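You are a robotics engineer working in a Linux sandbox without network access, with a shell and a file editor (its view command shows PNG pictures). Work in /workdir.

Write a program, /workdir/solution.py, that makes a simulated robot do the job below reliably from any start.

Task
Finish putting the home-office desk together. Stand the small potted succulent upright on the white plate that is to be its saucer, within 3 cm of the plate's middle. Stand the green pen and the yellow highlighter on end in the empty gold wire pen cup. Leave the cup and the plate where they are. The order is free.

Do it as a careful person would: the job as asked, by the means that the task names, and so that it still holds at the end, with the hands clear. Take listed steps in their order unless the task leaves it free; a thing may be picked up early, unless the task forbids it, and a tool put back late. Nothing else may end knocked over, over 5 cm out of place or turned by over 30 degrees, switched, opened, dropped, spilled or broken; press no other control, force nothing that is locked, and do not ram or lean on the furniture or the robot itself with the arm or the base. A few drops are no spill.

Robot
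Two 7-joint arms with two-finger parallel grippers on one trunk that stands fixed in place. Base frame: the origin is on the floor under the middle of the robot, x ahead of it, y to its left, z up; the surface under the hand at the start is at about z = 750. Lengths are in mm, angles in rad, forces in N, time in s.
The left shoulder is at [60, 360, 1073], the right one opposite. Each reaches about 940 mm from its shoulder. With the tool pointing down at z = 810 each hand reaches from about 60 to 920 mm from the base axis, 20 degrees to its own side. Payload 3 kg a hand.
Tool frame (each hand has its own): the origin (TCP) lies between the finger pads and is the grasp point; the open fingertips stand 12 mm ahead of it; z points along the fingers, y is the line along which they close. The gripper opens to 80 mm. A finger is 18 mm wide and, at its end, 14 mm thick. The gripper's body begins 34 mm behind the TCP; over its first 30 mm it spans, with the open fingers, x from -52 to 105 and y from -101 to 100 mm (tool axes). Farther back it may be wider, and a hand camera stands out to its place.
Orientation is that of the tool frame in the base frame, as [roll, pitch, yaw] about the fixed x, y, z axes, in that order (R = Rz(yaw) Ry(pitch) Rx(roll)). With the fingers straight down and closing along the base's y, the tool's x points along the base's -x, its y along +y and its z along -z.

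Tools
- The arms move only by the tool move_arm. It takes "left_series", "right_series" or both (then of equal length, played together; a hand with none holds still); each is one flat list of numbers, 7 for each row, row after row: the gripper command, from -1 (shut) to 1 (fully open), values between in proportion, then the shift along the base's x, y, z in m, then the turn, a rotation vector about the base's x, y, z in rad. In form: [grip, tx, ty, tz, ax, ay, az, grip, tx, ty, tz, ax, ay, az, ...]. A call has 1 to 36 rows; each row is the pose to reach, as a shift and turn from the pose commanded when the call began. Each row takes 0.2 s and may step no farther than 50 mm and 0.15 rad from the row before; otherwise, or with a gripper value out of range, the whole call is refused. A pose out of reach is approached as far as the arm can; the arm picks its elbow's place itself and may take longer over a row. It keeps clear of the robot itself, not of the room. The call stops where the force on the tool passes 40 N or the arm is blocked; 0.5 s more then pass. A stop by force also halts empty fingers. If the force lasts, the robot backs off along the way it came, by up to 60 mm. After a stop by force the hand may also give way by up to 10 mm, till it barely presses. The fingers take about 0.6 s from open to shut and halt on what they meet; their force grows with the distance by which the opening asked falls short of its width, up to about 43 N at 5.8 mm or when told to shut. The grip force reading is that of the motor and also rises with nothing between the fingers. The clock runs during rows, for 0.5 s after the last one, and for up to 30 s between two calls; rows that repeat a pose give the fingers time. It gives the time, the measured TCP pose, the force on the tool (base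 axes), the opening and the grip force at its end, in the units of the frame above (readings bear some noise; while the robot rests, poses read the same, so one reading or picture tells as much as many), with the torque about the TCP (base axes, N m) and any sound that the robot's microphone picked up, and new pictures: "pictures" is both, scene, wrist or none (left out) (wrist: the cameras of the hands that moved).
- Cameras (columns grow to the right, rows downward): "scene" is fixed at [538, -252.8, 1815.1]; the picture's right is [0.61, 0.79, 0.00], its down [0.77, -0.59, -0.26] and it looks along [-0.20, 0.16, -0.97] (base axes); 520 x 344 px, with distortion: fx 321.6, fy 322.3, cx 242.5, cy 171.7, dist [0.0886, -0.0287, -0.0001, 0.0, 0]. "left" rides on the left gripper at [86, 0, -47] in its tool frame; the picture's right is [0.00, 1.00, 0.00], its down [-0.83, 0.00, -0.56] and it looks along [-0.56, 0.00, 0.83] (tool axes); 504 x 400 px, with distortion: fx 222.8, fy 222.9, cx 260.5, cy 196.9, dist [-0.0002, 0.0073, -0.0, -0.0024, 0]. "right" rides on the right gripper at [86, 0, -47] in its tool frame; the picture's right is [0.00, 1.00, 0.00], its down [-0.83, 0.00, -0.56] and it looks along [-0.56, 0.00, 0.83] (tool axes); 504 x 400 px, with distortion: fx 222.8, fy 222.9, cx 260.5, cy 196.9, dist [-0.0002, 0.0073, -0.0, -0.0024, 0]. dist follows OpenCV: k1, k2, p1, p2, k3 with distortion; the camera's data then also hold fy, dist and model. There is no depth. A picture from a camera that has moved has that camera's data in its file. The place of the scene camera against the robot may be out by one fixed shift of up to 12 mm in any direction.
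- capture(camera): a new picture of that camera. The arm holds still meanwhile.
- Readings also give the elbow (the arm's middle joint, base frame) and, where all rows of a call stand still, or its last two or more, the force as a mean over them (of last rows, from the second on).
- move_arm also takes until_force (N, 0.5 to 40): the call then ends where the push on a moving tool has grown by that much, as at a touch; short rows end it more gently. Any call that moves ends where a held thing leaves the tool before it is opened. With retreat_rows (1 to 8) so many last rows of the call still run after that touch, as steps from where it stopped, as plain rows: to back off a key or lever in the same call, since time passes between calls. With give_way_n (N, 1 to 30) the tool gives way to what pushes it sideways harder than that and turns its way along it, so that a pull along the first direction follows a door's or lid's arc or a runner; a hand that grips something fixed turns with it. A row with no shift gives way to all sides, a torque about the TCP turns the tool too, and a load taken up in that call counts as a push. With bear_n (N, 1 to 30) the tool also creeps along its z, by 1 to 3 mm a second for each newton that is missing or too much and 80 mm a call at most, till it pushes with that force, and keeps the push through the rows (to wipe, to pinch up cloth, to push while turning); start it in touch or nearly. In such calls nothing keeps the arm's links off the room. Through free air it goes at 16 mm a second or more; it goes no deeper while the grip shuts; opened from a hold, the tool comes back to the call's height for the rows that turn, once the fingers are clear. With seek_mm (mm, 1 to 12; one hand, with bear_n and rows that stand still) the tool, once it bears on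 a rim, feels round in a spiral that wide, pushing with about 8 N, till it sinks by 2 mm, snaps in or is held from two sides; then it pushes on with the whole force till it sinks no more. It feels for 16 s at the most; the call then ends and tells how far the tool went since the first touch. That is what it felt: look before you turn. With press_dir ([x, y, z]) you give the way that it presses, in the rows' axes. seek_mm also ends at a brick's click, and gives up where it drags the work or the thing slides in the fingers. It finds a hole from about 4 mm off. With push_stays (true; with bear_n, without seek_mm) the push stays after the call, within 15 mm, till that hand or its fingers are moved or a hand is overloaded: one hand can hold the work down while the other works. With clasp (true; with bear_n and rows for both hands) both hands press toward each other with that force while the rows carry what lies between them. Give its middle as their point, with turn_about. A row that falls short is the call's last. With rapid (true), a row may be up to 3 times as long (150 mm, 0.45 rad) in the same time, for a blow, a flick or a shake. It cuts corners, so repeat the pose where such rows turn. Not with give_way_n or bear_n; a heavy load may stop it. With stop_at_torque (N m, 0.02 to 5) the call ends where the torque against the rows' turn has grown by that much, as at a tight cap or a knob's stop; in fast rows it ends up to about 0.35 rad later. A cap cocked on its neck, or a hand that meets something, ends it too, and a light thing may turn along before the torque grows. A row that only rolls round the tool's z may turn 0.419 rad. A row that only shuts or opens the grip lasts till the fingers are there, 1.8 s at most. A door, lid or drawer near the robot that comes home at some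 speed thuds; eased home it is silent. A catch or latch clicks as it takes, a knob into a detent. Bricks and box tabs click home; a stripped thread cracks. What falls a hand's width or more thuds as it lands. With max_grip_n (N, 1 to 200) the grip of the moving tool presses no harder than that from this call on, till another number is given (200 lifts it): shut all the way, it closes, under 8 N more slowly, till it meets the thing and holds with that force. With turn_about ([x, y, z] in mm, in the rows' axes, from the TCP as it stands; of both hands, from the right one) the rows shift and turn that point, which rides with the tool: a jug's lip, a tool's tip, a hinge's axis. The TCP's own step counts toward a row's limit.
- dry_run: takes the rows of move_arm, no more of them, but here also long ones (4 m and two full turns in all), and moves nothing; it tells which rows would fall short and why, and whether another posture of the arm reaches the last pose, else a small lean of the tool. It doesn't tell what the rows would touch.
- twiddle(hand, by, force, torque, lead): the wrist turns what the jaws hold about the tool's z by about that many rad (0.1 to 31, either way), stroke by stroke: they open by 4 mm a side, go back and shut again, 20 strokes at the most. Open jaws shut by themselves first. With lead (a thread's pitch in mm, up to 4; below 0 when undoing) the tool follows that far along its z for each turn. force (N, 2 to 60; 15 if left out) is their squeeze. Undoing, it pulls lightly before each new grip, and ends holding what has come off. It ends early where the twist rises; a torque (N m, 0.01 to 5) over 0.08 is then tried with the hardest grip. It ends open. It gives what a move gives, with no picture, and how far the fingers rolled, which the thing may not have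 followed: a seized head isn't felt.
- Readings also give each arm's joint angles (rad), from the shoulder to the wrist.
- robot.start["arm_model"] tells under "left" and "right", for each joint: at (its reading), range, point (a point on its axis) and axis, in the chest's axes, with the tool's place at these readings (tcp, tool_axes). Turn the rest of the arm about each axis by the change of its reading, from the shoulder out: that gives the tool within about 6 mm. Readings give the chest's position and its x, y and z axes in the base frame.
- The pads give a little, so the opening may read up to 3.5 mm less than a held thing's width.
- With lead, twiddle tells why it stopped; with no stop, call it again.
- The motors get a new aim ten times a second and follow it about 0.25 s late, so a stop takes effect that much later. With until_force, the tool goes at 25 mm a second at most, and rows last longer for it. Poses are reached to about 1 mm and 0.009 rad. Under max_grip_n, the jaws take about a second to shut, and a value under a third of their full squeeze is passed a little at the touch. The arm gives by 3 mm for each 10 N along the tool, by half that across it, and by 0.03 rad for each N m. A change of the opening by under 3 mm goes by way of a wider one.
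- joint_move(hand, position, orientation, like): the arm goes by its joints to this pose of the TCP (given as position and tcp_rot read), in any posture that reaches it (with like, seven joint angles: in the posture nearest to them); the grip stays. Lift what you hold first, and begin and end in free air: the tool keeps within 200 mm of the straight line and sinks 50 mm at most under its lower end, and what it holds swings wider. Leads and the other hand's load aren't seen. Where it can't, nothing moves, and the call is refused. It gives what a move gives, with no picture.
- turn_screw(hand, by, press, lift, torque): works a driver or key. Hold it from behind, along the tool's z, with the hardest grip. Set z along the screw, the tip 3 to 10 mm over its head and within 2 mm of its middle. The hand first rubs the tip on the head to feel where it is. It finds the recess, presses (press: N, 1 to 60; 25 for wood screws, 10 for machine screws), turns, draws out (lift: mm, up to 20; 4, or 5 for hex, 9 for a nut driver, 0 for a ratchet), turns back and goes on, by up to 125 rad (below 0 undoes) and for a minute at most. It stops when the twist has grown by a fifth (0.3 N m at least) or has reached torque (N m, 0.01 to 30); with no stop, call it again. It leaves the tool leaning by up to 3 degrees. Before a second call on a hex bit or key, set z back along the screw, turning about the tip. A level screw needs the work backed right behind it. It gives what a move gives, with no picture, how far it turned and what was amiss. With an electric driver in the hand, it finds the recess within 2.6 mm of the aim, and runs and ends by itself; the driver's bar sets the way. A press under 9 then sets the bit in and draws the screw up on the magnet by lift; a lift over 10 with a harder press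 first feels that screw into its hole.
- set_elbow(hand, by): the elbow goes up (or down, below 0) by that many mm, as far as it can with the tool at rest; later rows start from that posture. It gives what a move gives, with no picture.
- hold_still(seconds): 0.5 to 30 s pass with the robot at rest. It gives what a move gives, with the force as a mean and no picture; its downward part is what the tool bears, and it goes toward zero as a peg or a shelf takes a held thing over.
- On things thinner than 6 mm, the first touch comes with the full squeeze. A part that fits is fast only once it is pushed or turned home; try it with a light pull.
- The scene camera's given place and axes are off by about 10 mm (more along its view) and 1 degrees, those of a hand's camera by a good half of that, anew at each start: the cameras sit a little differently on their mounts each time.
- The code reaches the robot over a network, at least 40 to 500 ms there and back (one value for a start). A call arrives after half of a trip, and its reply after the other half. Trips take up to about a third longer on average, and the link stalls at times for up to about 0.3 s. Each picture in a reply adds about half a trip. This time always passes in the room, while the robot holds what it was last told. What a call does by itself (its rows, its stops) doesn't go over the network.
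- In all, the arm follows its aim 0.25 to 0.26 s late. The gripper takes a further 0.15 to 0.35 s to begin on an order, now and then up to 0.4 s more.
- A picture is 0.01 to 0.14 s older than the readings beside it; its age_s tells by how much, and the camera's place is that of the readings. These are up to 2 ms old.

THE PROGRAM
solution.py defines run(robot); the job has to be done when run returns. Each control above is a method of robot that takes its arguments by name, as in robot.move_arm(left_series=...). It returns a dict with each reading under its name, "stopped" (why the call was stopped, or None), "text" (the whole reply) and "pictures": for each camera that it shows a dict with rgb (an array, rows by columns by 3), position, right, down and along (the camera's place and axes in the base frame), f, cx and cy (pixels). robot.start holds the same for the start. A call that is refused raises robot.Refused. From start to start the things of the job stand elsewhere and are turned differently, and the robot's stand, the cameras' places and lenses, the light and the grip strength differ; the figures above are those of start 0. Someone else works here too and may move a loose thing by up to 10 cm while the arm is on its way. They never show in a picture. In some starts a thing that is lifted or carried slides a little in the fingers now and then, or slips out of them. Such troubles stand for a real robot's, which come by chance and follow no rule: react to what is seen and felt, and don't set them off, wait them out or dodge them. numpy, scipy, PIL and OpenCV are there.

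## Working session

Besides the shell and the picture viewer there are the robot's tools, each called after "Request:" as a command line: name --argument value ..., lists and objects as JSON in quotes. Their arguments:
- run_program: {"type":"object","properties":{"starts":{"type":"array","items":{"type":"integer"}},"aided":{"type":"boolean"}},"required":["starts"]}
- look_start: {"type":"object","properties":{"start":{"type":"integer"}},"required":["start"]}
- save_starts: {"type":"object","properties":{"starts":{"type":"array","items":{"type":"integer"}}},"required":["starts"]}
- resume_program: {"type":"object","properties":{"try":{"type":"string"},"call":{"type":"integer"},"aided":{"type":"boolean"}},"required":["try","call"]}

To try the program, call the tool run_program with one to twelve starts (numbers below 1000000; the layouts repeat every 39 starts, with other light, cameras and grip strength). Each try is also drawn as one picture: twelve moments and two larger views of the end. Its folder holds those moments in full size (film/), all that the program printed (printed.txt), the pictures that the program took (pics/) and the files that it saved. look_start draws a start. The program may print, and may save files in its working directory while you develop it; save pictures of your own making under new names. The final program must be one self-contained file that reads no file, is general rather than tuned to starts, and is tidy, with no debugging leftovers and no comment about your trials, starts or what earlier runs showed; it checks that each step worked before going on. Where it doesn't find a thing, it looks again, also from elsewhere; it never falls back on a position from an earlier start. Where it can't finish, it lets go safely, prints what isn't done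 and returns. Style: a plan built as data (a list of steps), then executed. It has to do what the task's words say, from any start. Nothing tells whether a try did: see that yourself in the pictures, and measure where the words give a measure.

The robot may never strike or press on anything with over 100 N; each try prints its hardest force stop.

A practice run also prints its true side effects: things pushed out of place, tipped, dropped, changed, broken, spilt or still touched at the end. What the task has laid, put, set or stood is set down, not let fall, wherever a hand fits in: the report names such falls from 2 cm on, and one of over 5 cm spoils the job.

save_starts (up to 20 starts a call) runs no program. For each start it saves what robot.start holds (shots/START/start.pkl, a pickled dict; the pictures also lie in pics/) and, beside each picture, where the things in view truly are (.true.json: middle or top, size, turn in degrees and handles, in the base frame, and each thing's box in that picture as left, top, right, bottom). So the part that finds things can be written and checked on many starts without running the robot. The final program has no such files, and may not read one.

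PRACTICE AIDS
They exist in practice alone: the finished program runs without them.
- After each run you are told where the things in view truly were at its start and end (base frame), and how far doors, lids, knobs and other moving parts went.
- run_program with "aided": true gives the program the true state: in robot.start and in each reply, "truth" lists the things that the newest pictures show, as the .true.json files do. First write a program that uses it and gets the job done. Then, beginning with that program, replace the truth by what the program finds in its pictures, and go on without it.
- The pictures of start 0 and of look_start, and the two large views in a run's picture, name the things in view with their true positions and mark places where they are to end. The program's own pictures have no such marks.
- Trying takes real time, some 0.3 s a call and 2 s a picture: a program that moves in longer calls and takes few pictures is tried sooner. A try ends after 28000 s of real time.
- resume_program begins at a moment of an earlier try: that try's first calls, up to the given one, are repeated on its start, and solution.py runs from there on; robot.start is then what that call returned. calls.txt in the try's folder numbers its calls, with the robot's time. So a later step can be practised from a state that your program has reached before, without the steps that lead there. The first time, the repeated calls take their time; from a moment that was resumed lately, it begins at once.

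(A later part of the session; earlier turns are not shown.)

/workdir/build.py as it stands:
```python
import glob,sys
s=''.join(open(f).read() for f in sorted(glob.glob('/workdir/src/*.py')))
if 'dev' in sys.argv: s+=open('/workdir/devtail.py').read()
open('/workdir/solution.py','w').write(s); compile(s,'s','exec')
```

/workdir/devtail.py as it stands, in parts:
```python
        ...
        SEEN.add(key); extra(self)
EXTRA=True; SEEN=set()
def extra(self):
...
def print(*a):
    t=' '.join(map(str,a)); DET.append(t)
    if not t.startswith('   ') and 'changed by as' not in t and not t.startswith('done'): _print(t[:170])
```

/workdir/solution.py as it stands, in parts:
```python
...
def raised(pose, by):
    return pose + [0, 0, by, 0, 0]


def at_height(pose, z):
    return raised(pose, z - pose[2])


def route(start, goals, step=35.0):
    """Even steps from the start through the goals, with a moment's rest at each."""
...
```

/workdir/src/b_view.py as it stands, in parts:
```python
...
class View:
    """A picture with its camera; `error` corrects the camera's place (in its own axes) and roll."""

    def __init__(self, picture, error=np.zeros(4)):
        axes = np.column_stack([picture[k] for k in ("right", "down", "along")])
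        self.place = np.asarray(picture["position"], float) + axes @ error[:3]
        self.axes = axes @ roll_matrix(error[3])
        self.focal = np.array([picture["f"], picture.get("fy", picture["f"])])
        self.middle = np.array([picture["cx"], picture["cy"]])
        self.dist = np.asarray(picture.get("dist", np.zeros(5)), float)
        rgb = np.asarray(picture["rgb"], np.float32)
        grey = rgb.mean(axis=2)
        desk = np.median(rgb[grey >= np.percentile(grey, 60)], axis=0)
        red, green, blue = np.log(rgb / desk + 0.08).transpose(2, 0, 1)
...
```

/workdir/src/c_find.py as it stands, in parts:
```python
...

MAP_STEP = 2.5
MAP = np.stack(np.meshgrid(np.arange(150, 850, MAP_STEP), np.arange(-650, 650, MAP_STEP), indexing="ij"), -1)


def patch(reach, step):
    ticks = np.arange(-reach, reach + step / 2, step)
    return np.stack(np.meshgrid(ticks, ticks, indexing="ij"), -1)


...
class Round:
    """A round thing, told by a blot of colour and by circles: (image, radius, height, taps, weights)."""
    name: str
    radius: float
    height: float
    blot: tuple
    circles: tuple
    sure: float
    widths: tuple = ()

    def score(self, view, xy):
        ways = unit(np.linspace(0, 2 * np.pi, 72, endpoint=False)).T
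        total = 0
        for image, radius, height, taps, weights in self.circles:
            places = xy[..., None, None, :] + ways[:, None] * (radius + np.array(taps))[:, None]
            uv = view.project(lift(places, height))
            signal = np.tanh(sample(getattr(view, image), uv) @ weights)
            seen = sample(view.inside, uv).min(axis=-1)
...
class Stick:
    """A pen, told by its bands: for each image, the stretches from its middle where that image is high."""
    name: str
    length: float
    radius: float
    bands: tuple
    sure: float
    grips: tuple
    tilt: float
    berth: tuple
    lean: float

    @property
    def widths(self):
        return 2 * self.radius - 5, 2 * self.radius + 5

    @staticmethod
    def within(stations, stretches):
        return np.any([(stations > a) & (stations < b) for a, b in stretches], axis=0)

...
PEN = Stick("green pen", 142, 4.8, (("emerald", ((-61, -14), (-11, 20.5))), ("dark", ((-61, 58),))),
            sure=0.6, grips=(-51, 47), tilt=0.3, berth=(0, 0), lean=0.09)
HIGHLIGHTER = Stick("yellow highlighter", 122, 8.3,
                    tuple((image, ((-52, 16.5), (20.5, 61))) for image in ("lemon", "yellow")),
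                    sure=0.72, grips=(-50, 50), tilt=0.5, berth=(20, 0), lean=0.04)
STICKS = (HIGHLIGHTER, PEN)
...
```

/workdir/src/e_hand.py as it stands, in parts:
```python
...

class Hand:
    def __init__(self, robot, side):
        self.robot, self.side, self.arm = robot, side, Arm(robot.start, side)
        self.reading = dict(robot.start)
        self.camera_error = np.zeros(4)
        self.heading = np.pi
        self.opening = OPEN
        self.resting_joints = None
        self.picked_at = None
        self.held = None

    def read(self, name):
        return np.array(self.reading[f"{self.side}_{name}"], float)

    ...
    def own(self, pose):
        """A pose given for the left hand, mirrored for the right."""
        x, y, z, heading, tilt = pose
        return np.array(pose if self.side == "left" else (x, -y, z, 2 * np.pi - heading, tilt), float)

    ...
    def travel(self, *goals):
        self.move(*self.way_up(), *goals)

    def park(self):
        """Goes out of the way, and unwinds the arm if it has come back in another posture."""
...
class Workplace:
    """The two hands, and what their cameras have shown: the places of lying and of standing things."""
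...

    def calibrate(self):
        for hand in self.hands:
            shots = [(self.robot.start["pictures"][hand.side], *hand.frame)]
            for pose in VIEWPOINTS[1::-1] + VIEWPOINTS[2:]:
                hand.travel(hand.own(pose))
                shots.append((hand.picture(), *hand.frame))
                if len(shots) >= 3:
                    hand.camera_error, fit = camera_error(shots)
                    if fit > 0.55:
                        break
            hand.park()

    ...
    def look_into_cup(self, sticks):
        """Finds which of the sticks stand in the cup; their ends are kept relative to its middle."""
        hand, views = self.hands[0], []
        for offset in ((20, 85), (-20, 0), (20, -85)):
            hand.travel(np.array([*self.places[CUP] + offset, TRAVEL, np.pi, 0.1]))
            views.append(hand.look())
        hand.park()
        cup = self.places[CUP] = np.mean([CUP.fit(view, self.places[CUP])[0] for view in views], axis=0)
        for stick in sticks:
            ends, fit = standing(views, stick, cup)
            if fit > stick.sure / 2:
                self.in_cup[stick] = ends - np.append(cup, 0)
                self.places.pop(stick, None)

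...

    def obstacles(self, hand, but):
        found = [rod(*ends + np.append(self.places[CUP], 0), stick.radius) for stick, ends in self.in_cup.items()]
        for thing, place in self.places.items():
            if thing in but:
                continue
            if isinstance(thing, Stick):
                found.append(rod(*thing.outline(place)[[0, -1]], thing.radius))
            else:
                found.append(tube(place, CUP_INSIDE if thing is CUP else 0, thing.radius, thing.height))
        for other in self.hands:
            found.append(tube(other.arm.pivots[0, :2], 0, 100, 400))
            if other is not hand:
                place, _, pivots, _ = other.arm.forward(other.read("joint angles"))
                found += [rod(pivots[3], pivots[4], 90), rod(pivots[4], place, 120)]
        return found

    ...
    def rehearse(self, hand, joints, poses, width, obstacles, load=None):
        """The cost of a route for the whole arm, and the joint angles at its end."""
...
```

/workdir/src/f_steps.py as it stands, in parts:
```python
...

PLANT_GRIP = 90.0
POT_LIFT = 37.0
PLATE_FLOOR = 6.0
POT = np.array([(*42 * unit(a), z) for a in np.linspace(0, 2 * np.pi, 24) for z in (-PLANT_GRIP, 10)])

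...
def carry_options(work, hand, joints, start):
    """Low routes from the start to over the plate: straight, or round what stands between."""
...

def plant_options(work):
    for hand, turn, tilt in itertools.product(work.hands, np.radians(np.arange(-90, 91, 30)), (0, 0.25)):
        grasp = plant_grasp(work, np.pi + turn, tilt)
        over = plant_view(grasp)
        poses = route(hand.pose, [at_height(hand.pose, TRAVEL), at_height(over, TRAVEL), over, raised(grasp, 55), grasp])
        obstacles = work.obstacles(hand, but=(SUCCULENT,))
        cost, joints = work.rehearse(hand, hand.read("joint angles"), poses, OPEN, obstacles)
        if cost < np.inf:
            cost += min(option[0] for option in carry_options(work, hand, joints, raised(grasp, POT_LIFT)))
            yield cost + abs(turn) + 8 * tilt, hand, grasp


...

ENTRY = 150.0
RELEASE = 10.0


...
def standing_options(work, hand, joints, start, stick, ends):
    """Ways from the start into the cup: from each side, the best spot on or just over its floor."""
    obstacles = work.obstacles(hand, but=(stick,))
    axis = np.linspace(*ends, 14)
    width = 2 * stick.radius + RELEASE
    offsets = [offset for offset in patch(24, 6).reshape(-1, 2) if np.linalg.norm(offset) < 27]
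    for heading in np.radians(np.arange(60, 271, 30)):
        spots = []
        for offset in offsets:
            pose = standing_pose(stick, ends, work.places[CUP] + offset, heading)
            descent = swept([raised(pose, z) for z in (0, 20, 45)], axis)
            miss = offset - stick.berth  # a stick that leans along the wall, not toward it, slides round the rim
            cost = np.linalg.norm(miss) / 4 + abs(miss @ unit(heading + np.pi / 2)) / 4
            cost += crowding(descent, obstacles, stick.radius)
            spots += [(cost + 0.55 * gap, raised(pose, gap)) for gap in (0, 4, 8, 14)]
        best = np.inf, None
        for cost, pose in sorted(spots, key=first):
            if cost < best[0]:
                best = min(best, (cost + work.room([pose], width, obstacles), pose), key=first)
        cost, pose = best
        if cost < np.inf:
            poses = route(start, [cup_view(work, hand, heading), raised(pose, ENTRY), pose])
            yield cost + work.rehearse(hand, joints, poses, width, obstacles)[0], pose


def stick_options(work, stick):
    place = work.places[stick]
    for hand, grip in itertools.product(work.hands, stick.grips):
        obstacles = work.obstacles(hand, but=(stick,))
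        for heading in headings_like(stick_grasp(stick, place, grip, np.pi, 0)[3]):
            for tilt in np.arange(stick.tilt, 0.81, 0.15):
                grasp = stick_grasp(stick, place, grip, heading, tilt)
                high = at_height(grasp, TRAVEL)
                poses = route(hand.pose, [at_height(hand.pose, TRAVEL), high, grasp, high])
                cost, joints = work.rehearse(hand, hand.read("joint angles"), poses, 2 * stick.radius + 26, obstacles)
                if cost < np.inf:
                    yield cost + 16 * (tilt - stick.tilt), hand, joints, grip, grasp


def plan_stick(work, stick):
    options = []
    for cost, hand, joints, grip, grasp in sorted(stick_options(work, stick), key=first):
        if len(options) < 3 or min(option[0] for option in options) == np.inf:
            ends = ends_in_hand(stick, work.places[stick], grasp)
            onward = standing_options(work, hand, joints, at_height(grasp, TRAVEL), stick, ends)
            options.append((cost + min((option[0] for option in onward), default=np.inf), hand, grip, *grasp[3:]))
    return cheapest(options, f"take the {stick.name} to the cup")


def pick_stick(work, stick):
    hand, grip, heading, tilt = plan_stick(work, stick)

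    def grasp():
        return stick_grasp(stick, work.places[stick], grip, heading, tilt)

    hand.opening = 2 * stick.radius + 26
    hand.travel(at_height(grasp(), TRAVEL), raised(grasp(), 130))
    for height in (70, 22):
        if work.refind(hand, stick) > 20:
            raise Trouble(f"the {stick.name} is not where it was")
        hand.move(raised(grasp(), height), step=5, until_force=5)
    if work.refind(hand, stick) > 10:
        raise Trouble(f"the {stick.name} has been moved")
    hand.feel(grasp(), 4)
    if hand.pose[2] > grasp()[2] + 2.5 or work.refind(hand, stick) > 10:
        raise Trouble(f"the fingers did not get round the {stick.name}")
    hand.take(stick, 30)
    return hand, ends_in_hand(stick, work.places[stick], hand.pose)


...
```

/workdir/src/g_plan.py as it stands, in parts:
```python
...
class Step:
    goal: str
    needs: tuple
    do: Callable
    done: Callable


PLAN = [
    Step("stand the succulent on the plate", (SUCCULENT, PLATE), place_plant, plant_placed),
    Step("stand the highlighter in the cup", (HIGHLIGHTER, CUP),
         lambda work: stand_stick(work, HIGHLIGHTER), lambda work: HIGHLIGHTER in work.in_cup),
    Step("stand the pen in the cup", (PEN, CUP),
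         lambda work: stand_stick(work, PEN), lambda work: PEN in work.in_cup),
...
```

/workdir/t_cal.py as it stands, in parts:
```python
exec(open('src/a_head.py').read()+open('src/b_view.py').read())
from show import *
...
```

View /tmp/lay.png

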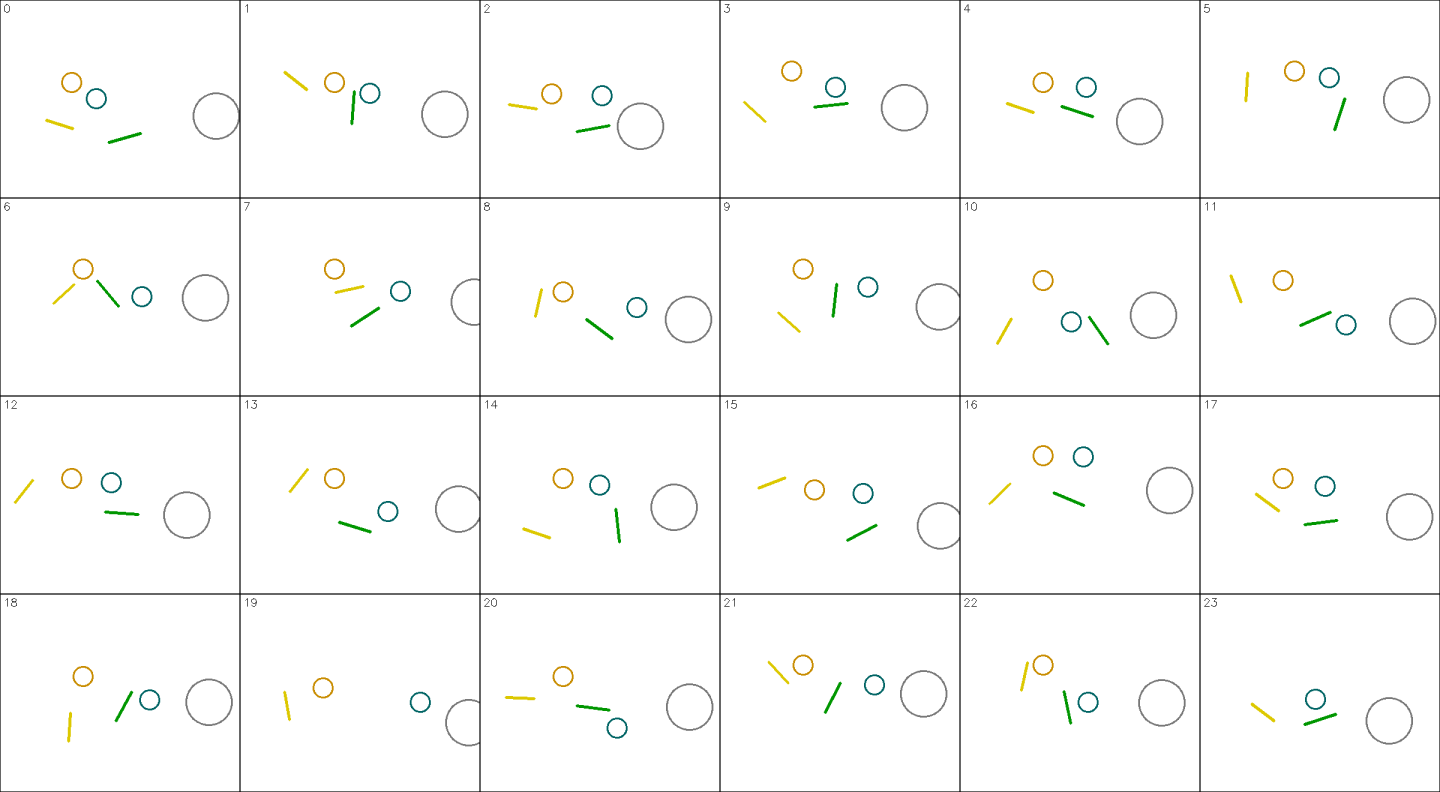

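View /workdir/start0/pics/000_scene.png

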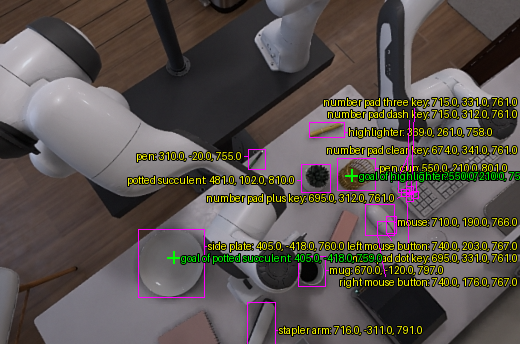

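```bash
cd /workdir; cp -r src src_v2; python - <<'E'
def sub(p,*pairs):
    s=open(p).read()
    for a,b in pairs:
        assert s.count(a)==1,(p,a,s.count(a)); s=s.replace(a,b)
    open(p,'w').write(s)

open('src/a_head.py','w').write('''"""Stands the succulent on the plate, and the highlighter and the pen in the pen cup.

Everything is found with the hand cameras. The desk is looked over before and after each step of PLAN,
and a step whose goal does not show is done again. Lengths are in mm, angles in rad, forces in N.
"""
import itertools
from dataclasses import dataclass
from typing import Callable

import cv2
import numpy as np
from scipy.ndimage import gaussian_filter1d
from scipy.optimize import minimize
from scipy.spatial.transform import Rotation

DESK = 750.0
UP = np.array([0.0, 0.0, 1.0])

# The hand's shape in its tool axes; the y of pads and fingers counts from the edge of the opening.
OPEN = 80.0
PAD_CORNERS = [(8.8, 1.2, 9.3), (8.8, 9.8, 9.3), (8.8, 9.4, -5.8),
               (-8.8, 8.4, -6.1), (-8.8, 0.3, -6.1), (-8.8, 0.3, -1.0)]
FINGER_OUTLINE = [(0, 11), (13, 11), (22, -10), (34, -34), (10, -34), (0, -10)]
HAND_BODY = np.array([*itertools.product((-32, 0, 32), np.linspace(-101, 101, 19), (-34, -52, -70, -90)),  # palm
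                      *itertools.product((-52, 45), (-45, -22, 0, 22, 45), (-44, -70, -100, -130)),  # wrist
                      *itertools.product((50, 68, 86, 105), (-22, 0, 22), (-38, -62))], float)  # camera
WRIST = np.array([(0, 0, -170), (0, 0, -210)], float)

# Poses of the left hand, mirrored for the right: x, y, z, heading, tilt.
TRAVEL = 1010.0  # the height at which a hand and a hanging pen clear the things on the desk
PARK = (400, 600, 1080, np.pi, 0)
VIEWPOINTS = [(520, 235, 1080, np.pi, 0.45), (500, 220, 1020, np.pi - 0.6, 0.3), (470, 20, 1060, np.pi, 0.3),
              (480, 420, 1060, np.pi, 0.3), (580, 120, 1080, np.pi, 0.1), (420, 200, 1040, np.pi, -0.1)]


def unit(angle):
    return np.array([np.cos(angle), np.sin(angle)])


def wrap(angle):
    return (angle + np.pi) % (2 * np.pi) - np.pi


def lift(xy, height):
    """The points so high over these places on the desk."""
    return np.concatenate([xy, np.full(np.shape(xy)[:-1] + (1,), DESK + height)], axis=-1)


def cost_of(option):
    return option[0]
''')
import re
for f in ('e_hand','f_steps'):
    p=f'src/{f}.py'; s=open(p).read(); s=s.replace('key=first','key=cost_of'); open(p,'w').write(s)
sub('src/b_view.py',
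 ('''    """A picture with its camera; `error` corrects the camera's place (in its own axes) and roll."""
''','''    """A picture with its camera; `error` corrects the camera's place (in its own axes) and roll.

    Its brightness and colour images are taken relative to the desk, so that light and colour cast drop out.
    """
'''))
sub('src/c_find.py',
 ('''    """A round thing, told by a blot of colour and by circles: (image, radius, height, taps, weights)."""
    name: str
    radius: float
    height: float
    blot: tuple
    circles: tuple
    sure: float
    widths: tuple = ()
''','''    """A round thing, told by a blot of colour and by the circles of its edges. Its place is x, y."""
    name: str
    radius: float
    height: float
    blot: tuple  # image, limit of its values, radius, height
    circles: tuple  # each: image, radius, height, offsets from the radius, their weights
    sure: float  # the score from which it counts as seen
    widths: tuple = ()  # the range of the opening when it is held
'''),
 ('''    """A pen, told by its bands: for each image, the stretches from its middle where that image is high."""
    name: str
    length: float
    radius: float
    bands: tuple
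    sure: float
    grips: tuple
    tilt: float
    berth: tuple
    lean: float
''','''    """A pen, told by its bands of colour. Its place is x, y and the heading it lies in."""
    name: str
    length: float
    radius: float
    bands: tuple  # each: an image, and the stretches from the middle where that image is high
    sure: float  # the score from which it counts as seen on the desk
    sure_in_cup: float
    grips: tuple  # where it may be held, from its middle
    tilt: float  # the hand's least tilt at the grasp, which later keeps the palm over the cup's rim
    berth: tuple  # where its foot is to stand, from the cup's middle
    lean: float  # how far it leans toward the hand when it is let go
'''),
 ('sure=0.6, grips','sure=0.6, sure_in_cup=0.18, grips'),
 ('sure=0.72, grips','sure=0.72, sure_in_cup=0.46, grips'),
 ('''MAP_STEP = 2.5
''','''CUP_INSIDE = 38.0  # the radius within its rim
CUP_FLOOR = 3.0
PLATE_FLOOR = 6.0
MAP_STEP = 2.5
'''),
 ('''def patch(reach, step):
''','''def patch(reach, step):
    """A square grid of offsets."""
'''))
sub('src/e_hand.py',('if fit > stick.sure / 2:','if fit > stick.sure_in_cup:'),
 ('''class Hand:
''','''class Hand:
    """One arm with its gripper and its camera."""

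'''),
 ('''    def calibrate(self):
''','''    def calibrate(self):
        """Finds how each hand's camera sits on its mount."""
'''),
 ('''    def obstacles(self, hand, but):
''','''    def obstacles(self, hand, but):
        """What the hand has to keep clear of: the things but those given, the shoulders and the other arm."""
'''))
sub('src/f_steps.py',
 ('''PLANT_GRIP = 90.0
POT_LIFT = 37.0
PLATE_FLOOR = 6.0
''','''PLANT_GRIP = 90.0  # the height of the grasp over the pot's foot
POT_LIFT = 37.0  # enough to clear the plate's rim
'''),
 ('''ENTRY = 150.0
RELEASE = 10.0
''','''ENTRY = 150.0  # how far over its standing pose a stick begins to go straight down
RELEASE = 10.0  # how much wider than a stick the fingers open at the cup
'''),
 ('''        poses = route(hand.pose, [at_height(hand.pose, TRAVEL), at_height(over, TRAVEL), over, raised(grasp, 55), grasp])
''','''        goals = [at_height(hand.pose, TRAVEL), at_height(over, TRAVEL), over, raised(grasp, 55), grasp]
'''),
 ('''        cost, joints = work.rehearse(hand, hand.read("joint angles"), poses, OPEN, obstacles)
        if cost < np.inf:
            cost += min(option[0] for option in carry_options(work, hand, joints, raised(grasp, POT_LIFT)))
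''','''        cost, joints = work.rehearse(hand, hand.read("joint angles"), route(hand.pose, goals), OPEN, obstacles)
        if cost < np.inf:
            cost += min(map(cost_of, carry_options(work, hand, joints, raised(grasp, POT_LIFT))))
'''),
 ('''def plant_options(work):
''','''def plant_options(work):
    """Ways to take the succulent and carry it to the plate: cost, hand and grasp."""
'''),
 ('''def stick_options(work, stick):
''','''def stick_options(work, stick):
    """Ways to take a lying stick: cost, hand, its joint angles once lifted, the place of the grip and the grasp."""
'''),
 ('''def plan_stick(work, stick):
''','''def plan_stick(work, stick):
    """The hand, place of the grip, heading and tilt that suit both the grasp and the way into the cup."""
'''),
 ('min(option[0] for option in options) == np.inf','min(map(cost_of, options)) == np.inf'),
 ('min((option[0] for option in onward), default=np.inf)','min(map(cost_of, onward), default=np.inf)'),
 ('''def pick_stick(work, stick):
''','''def pick_stick(work, stick):
    """Grasps the stick, looking again on the way down; gives the hand and the stick's ends in its axes."""
'''))
sub('src/g_plan.py',('''    goal: str
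    needs: tuple
''','''    goal: str
    needs: tuple  # the things that must have been found
'''))
E
sed -i 's/^EXTRA=True/EXTRA=False/' devtail.py; python build.py; awk 'length>120' solution.py; python -m pyflakes solution.py 2>&1 | head
cat solution.py > /tmp/base.py; cat >> solution.py <<'E'

def run(robot):
    np.set_printoptions(precision=2,suppress=True)
    work=Workplace(robot)
    for h in work.hands:
        h.park(); print(h.resting_joints)
        h.travel(h.own((520,235,1080,np.pi+3.0,0)))
        h.reading.update(robot.set_elbow(hand=h.side,by=-200)); print(h.read('joint angles'))
        h.park(); print(h.reading['time'],h.read('joint angles'),h.pose,h.reading['text'][:150])
        h.travel(h.own(VIEWPOINTS[0])); h.park(); print(h.read('joint angles'))
E
```

```text
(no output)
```

Request:
run_program --starts '[0]' --aided true

```text
start 0: the program crashed; ended at 11 s after 2 calls; force stops 0; side effects: none; picture: runs/011_start0/film.png
truly, at the start (base frame, mm): potted succulent middle [481.0, 102.0, 810.0], turned -175.0 degrees; side plate middle [405.0, -418.0, 760.0], turned 102.0 degrees; pen middle [310.0, -20.0, 755.0], turned 105.0 degrees; pen cup top [550.0, 210.0, 753.0], turned -90.0 degrees; highlighter middle [369.0, 261.0, 758.0], turned -108.0 degrees; pen cup middle [550.0, 210.0, 801.0], turned -90.0 degrees; mug middle [670.0, -120.0, 797.0], turned -120.0 degrees; mouse middle [710.0, 190.0, 766.0], turned -90.0 degrees; number pad plus key middle [695.0, 312.0, 761.0], slid to -0.0 (shut 0.0, open 2.0); number pad clear key middle [674.0, 341.0, 761.0], slid to -0.0 (shut 0.0, open 2.0); number pad dot key middle [695.0, 331.0, 761.0], slid to -0.0 (shut 0.0, open 2.0); number pad dash key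 middle [715.0, 312.0, 761.0], slid to -0.0 (shut 0.0, open 2.0); left mouse button middle [740.0, 203.0, 767.0], slid to -0.0 (shut 0.0, open 1.0); stapler arm middle [716.0, -311.0, 791.0], turned to -0.0 degrees (shut 0.0, open 9.0); number pad three key middle [715.0, 331.0, 761.0], slid to -0.0 (shut 0.0, open 2.0); right mouse button middle [740.0, 176.0, 767.0], slid to -0.0 (shut 0.0, open 1.0)
truly, at the end (base frame, mm): potted succulent middle [481.0, 102.0, 810.0], turned -175.0 degrees; side plate middle [405.0, -418.0, 760.0], turned 102.0 degrees; pen middle [310.0, -20.0, 755.0], turned 105.0 degrees; pen cup top [550.0, 210.0, 753.0], turned -90.0 degrees; highlighter middle [369.0, 261.0, 758.0], turned -108.0 degrees; mug middle [670.0, -120.0, 797.0], turned -120.0 degrees; stapler arm middle [716.0, -311.0, 791.0], turned to -0.0 degrees (shut 0.0, open 9.0); pen cup middle [550.0, 210.0, 801.0], turned -90.0 degrees; stapler middle [715.0, -310.0, 766.0], turned -62.0 degrees; number pad clear key middle [674.0, 341.0, 761.0], slid to -0.0 (shut 0.0, open 2.0); number pad plus key middle [695.0, 312.0, 761.0], slid to -0.0 (shut 0.0, open 2.0); label feed button middle [808.0, 2.0, 790.0], slid to -0.0 (shut 0.0, open 2.0); mouse middle [710.0, 190.0, 766.0], turned -90.0 degrees; number pad dot key middle [695.0, 331.0, 761.0], slid to -0.0 (shut 0.0, open 2.0); whiteboard eraser middle [660.0, 75.0, 764.0], turned -66.0 degrees; number pad zero key middle [695.0, 360.0, 761.0], slid to -0.0 (shut 0.0, open 2.0)
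truly, parts that move: number pad plus key slides from 0 (shut) to 2 (open) mm: -0 at the start, -0 to -0 on the way, -0 at the end; number pad clear key slides from 0 (shut) to 2 (open) mm: -0 at the start, -0 to -0 on the way, -0 at the end; number pad dot key slides from 0 (shut) to 2 (open) mm: -0 at the start, -0 to -0 on the way, -0 at the end; number pad dash key slides from 0 (shut) to 2 (open) mm: -0 at the start, -0 to -0 on the way, -0 at the end; left mouse button slides from 0 (shut) to 1 (open) mm: -0 at the start, -0 to -0 on the way, -0 at the end; stapler arm turns from 0 (shut) to 9 (open) degrees: -0 at the start, -0 to -0 on the way, -0 at the end; number pad three key slides from 0 (shut) to 2 (open) mm: -0 at the start, -0 to -0 on the way, -0 at the end; right mouse button slides from 0 (shut) to 1 (open) mm: -0 at the start, -0 to -0 on the way, -0 at the end
[-0.24 -0.44 -0.35  2.47 -0.16  1.09 -0.48]
Traceback (most recent call last):
  File "solution.py", line 1064, in run
    h.travel(h.own((520,235,1080,np.pi+3.0,0)))
    ~~~~~~~~^^^^^^^^^^^^^^^^^^^^^^^^^^^^^^^^^^^
  File "solution.py", line 586, in travel
    self.move(*self.way_up(), *goals)
    ~~~~~~~~~^^^^^^^^^^^^^^^^^^^^^^^^
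  File "solution.py", line 559, in move
    raise Trouble(f"{self.side} hand: {stopped}")
<run_path>.Trouble: left hand: the arm fell short
```

```bash
cd /workdir; cp /tmp/base.py solution.py; cat >> solution.py <<'E'

def run(robot):
    np.set_printoptions(precision=2,suppress=True)
    work=Workplace(robot)
    for h in work.hands:
        h.park(); print(h.resting_joints)
        h.travel(h.own((520,235,1080,np.pi+1.0,0)))
        h.reading.update(robot.set_elbow(hand=h.side,by=-250)); print(h.read('joint angles'))
        h.travel(h.own(PARK)); print(h.read('joint angles'))
        h.park(); print(h.reading['time'],h.read('joint angles'),h.pose,h.reading['text'][:150])
        h.travel(h.own(VIEWPOINTS[0])); h.park(); print(h.read('joint angles'))
E
```

```text
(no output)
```

Request:
run_program --starts '[0]' --aided true

```text
start 0: the program ran to its end; ended at 51 s after 14 calls; force stops 0; side effects: none; picture: runs/012_start0/film.png
truly, at the start (base frame, mm): potted succulent middle [481.0, 102.0, 810.0], turned -175.0 degrees; side plate middle [405.0, -418.0, 760.0], turned 102.0 degrees; pen middle [310.0, -20.0, 755.0], turned 105.0 degrees; pen cup top [550.0, 210.0, 753.0], turned -90.0 degrees; highlighter middle [369.0, 261.0, 758.0], turned -108.0 degrees; pen cup middle [550.0, 210.0, 801.0], turned -90.0 degrees; mug middle [670.0, -120.0, 797.0], turned -120.0 degrees; mouse middle [710.0, 190.0, 766.0], turned -90.0 degrees; number pad plus key middle [695.0, 312.0, 761.0], slid to -0.0 (shut 0.0, open 2.0); number pad clear key middle [674.0, 341.0, 761.0], slid to -0.0 (shut 0.0, open 2.0); number pad dot key middle [695.0, 331.0, 761.0], slid to -0.0 (shut 0.0, open 2.0); number pad dash key middle [715.0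, 312.0, 761.0], slid to -0.0 (shut 0.0, open 2.0); left mouse button middle [740.0, 203.0, 767.0], slid to -0.0 (shut 0.0, open 1.0); stapler arm middle [716.0, -311.0, 791.0], turned to -0.0 degrees (shut 0.0, open 9.0); number pad three key middle [715.0, 331.0, 761.0], slid to -0.0 (shut 0.0, open 2.0); right mouse button middle [740.0, 176.0, 767.0], slid to -0.0 (shut 0.0, open 1.0)
truly, at the end (base frame, mm): potted succulent middle [481.0, 102.0, 810.0], turned -175.0 degrees; side plate middle [405.0, -418.0, 760.0], turned 102.0 degrees; pen middle [310.0, -20.0, 755.0], turned 105.0 degrees; pen cup top [550.0, 210.0, 753.0], turned -90.0 degrees; highlighter middle [369.0, 261.0, 758.0], turned -108.0 degrees; rubber stamp middle [600.0, -650.0, 789.0], turned -55.0 degrees; ink pad middle [625.0, -750.0, 758.0], turned -90.0 degrees; alt key middle [674.0, 623.0, 761.0], slid to -0.0 (shut 0.0, open 2.0); space key middle [674.0, 557.0, 761.0], slid to -0.0 (shut 0.0, open 2.0); ctrl key middle [674.0, 648.0, 761.0], slid to -0.0 (shut 0.0, open 2.0); print key middle [674.0, 489.0, 761.0], slid to -0.0 (shut 0.0, open 2.0); z key middle [695.0, 606.0, 761.0], slid to -0.0 (shut 0.0, open 2.0); x key middle [695.0, 587.0, 761.0], slid to -0.0 (shut 0.0, open 2.0); notebook middle [670.0, -510.0, 756.0], turned -99.0 degrees; c key middle [695.0, 567.0, 761.0], slid to -0.0 (shut 0.0, open 2.0); shift key middle [695.0, 638.0, 761.0], slid to -0.0 (shut 0.0, open 2.0)
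truly, parts that move: number pad plus key slides from 0 (shut) to 2 (open) mm: -0 at the start, -0 to -0 on the way, -0 at the end; number pad clear key slides from 0 (shut) to 2 (open) mm: -0 at the start, -0 to -0 on the way, -0 at the end; number pad dot key slides from 0 (shut) to 2 (open) mm: -0 at the start, -0 to -0 on the way, -0 at the end; number pad dash key slides from 0 (shut) to 2 (open) mm: -0 at the start, -0 to -0 on the way, -0 at the end; left mouse button slides from 0 (shut) to 1 (open) mm: -0 at the start, -0 to -0 on the way, -0 at the end; stapler arm turns from 0 (shut) to 9 (open) degrees: -0 at the start, -0 to -0 on the way, -0 at the end; number pad three key slides from 0 (shut) to 2 (open) mm: -0 at the start, -0 to -0 on the way, -0 at the end; right mouse button slides from 0 (shut) to 1 (open) mm: -0 at the start, -0 to -0 on the way, -0 at the end
[-0.24 -0.44 -0.35  2.47 -0.16  1.09 -0.48]
[-1.48 -1.42  1.13  2.18  1.19  1.83  0.41]
[-1.91 -0.97  1.05  2.41  0.82  1.43 -1.28]
17.6 [-0.25 -0.43 -0.34  2.47 -0.16  1.09 -0.48] [ 399.8   599.8  1080.      3.14    0.  ] time: 17.6
left_position: [399.8, 599.8, 1080.0]
left_tcp_rot: [3.141, 0.0, -3.14]
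left_ft_force: [0.0, 0.2, 0.4]
left_moment: [-0.03, -0.04, 0.0]
lef
[-0.24 -0.43 -0.34  2.48 -0.16  1.08 -0.48]
[-0.18 -0.44 -0.4   2.47 -0.19  1.09 -0.46]
[-1.48 -1.43  1.12  2.17  1.19  1.85  0.41]
[-1.92 -0.97  1.05  2.41  0.81  1.43 -1.29]
43.0 [-0.19 -0.44 -0.39  2.47 -0.18  1.09 -0.46] [ 400.   -600.3  1080.      3.14   -0.  ] time: 43.0
left_position: [399.9, 597.7, 1077.3]
left_tcp_rot: [-3.14, 0.0, 3.138]
left_ft_force: [-0.5, 0.0, -0.7]
left_moment: [-0.01, -0.03, -0.01]
[-0.21 -0.45 -0.38  2.47 -0.18  1.1  -0.47]
```

```bash
cd /workdir; python build.py dev
```

```text
(no output)
```

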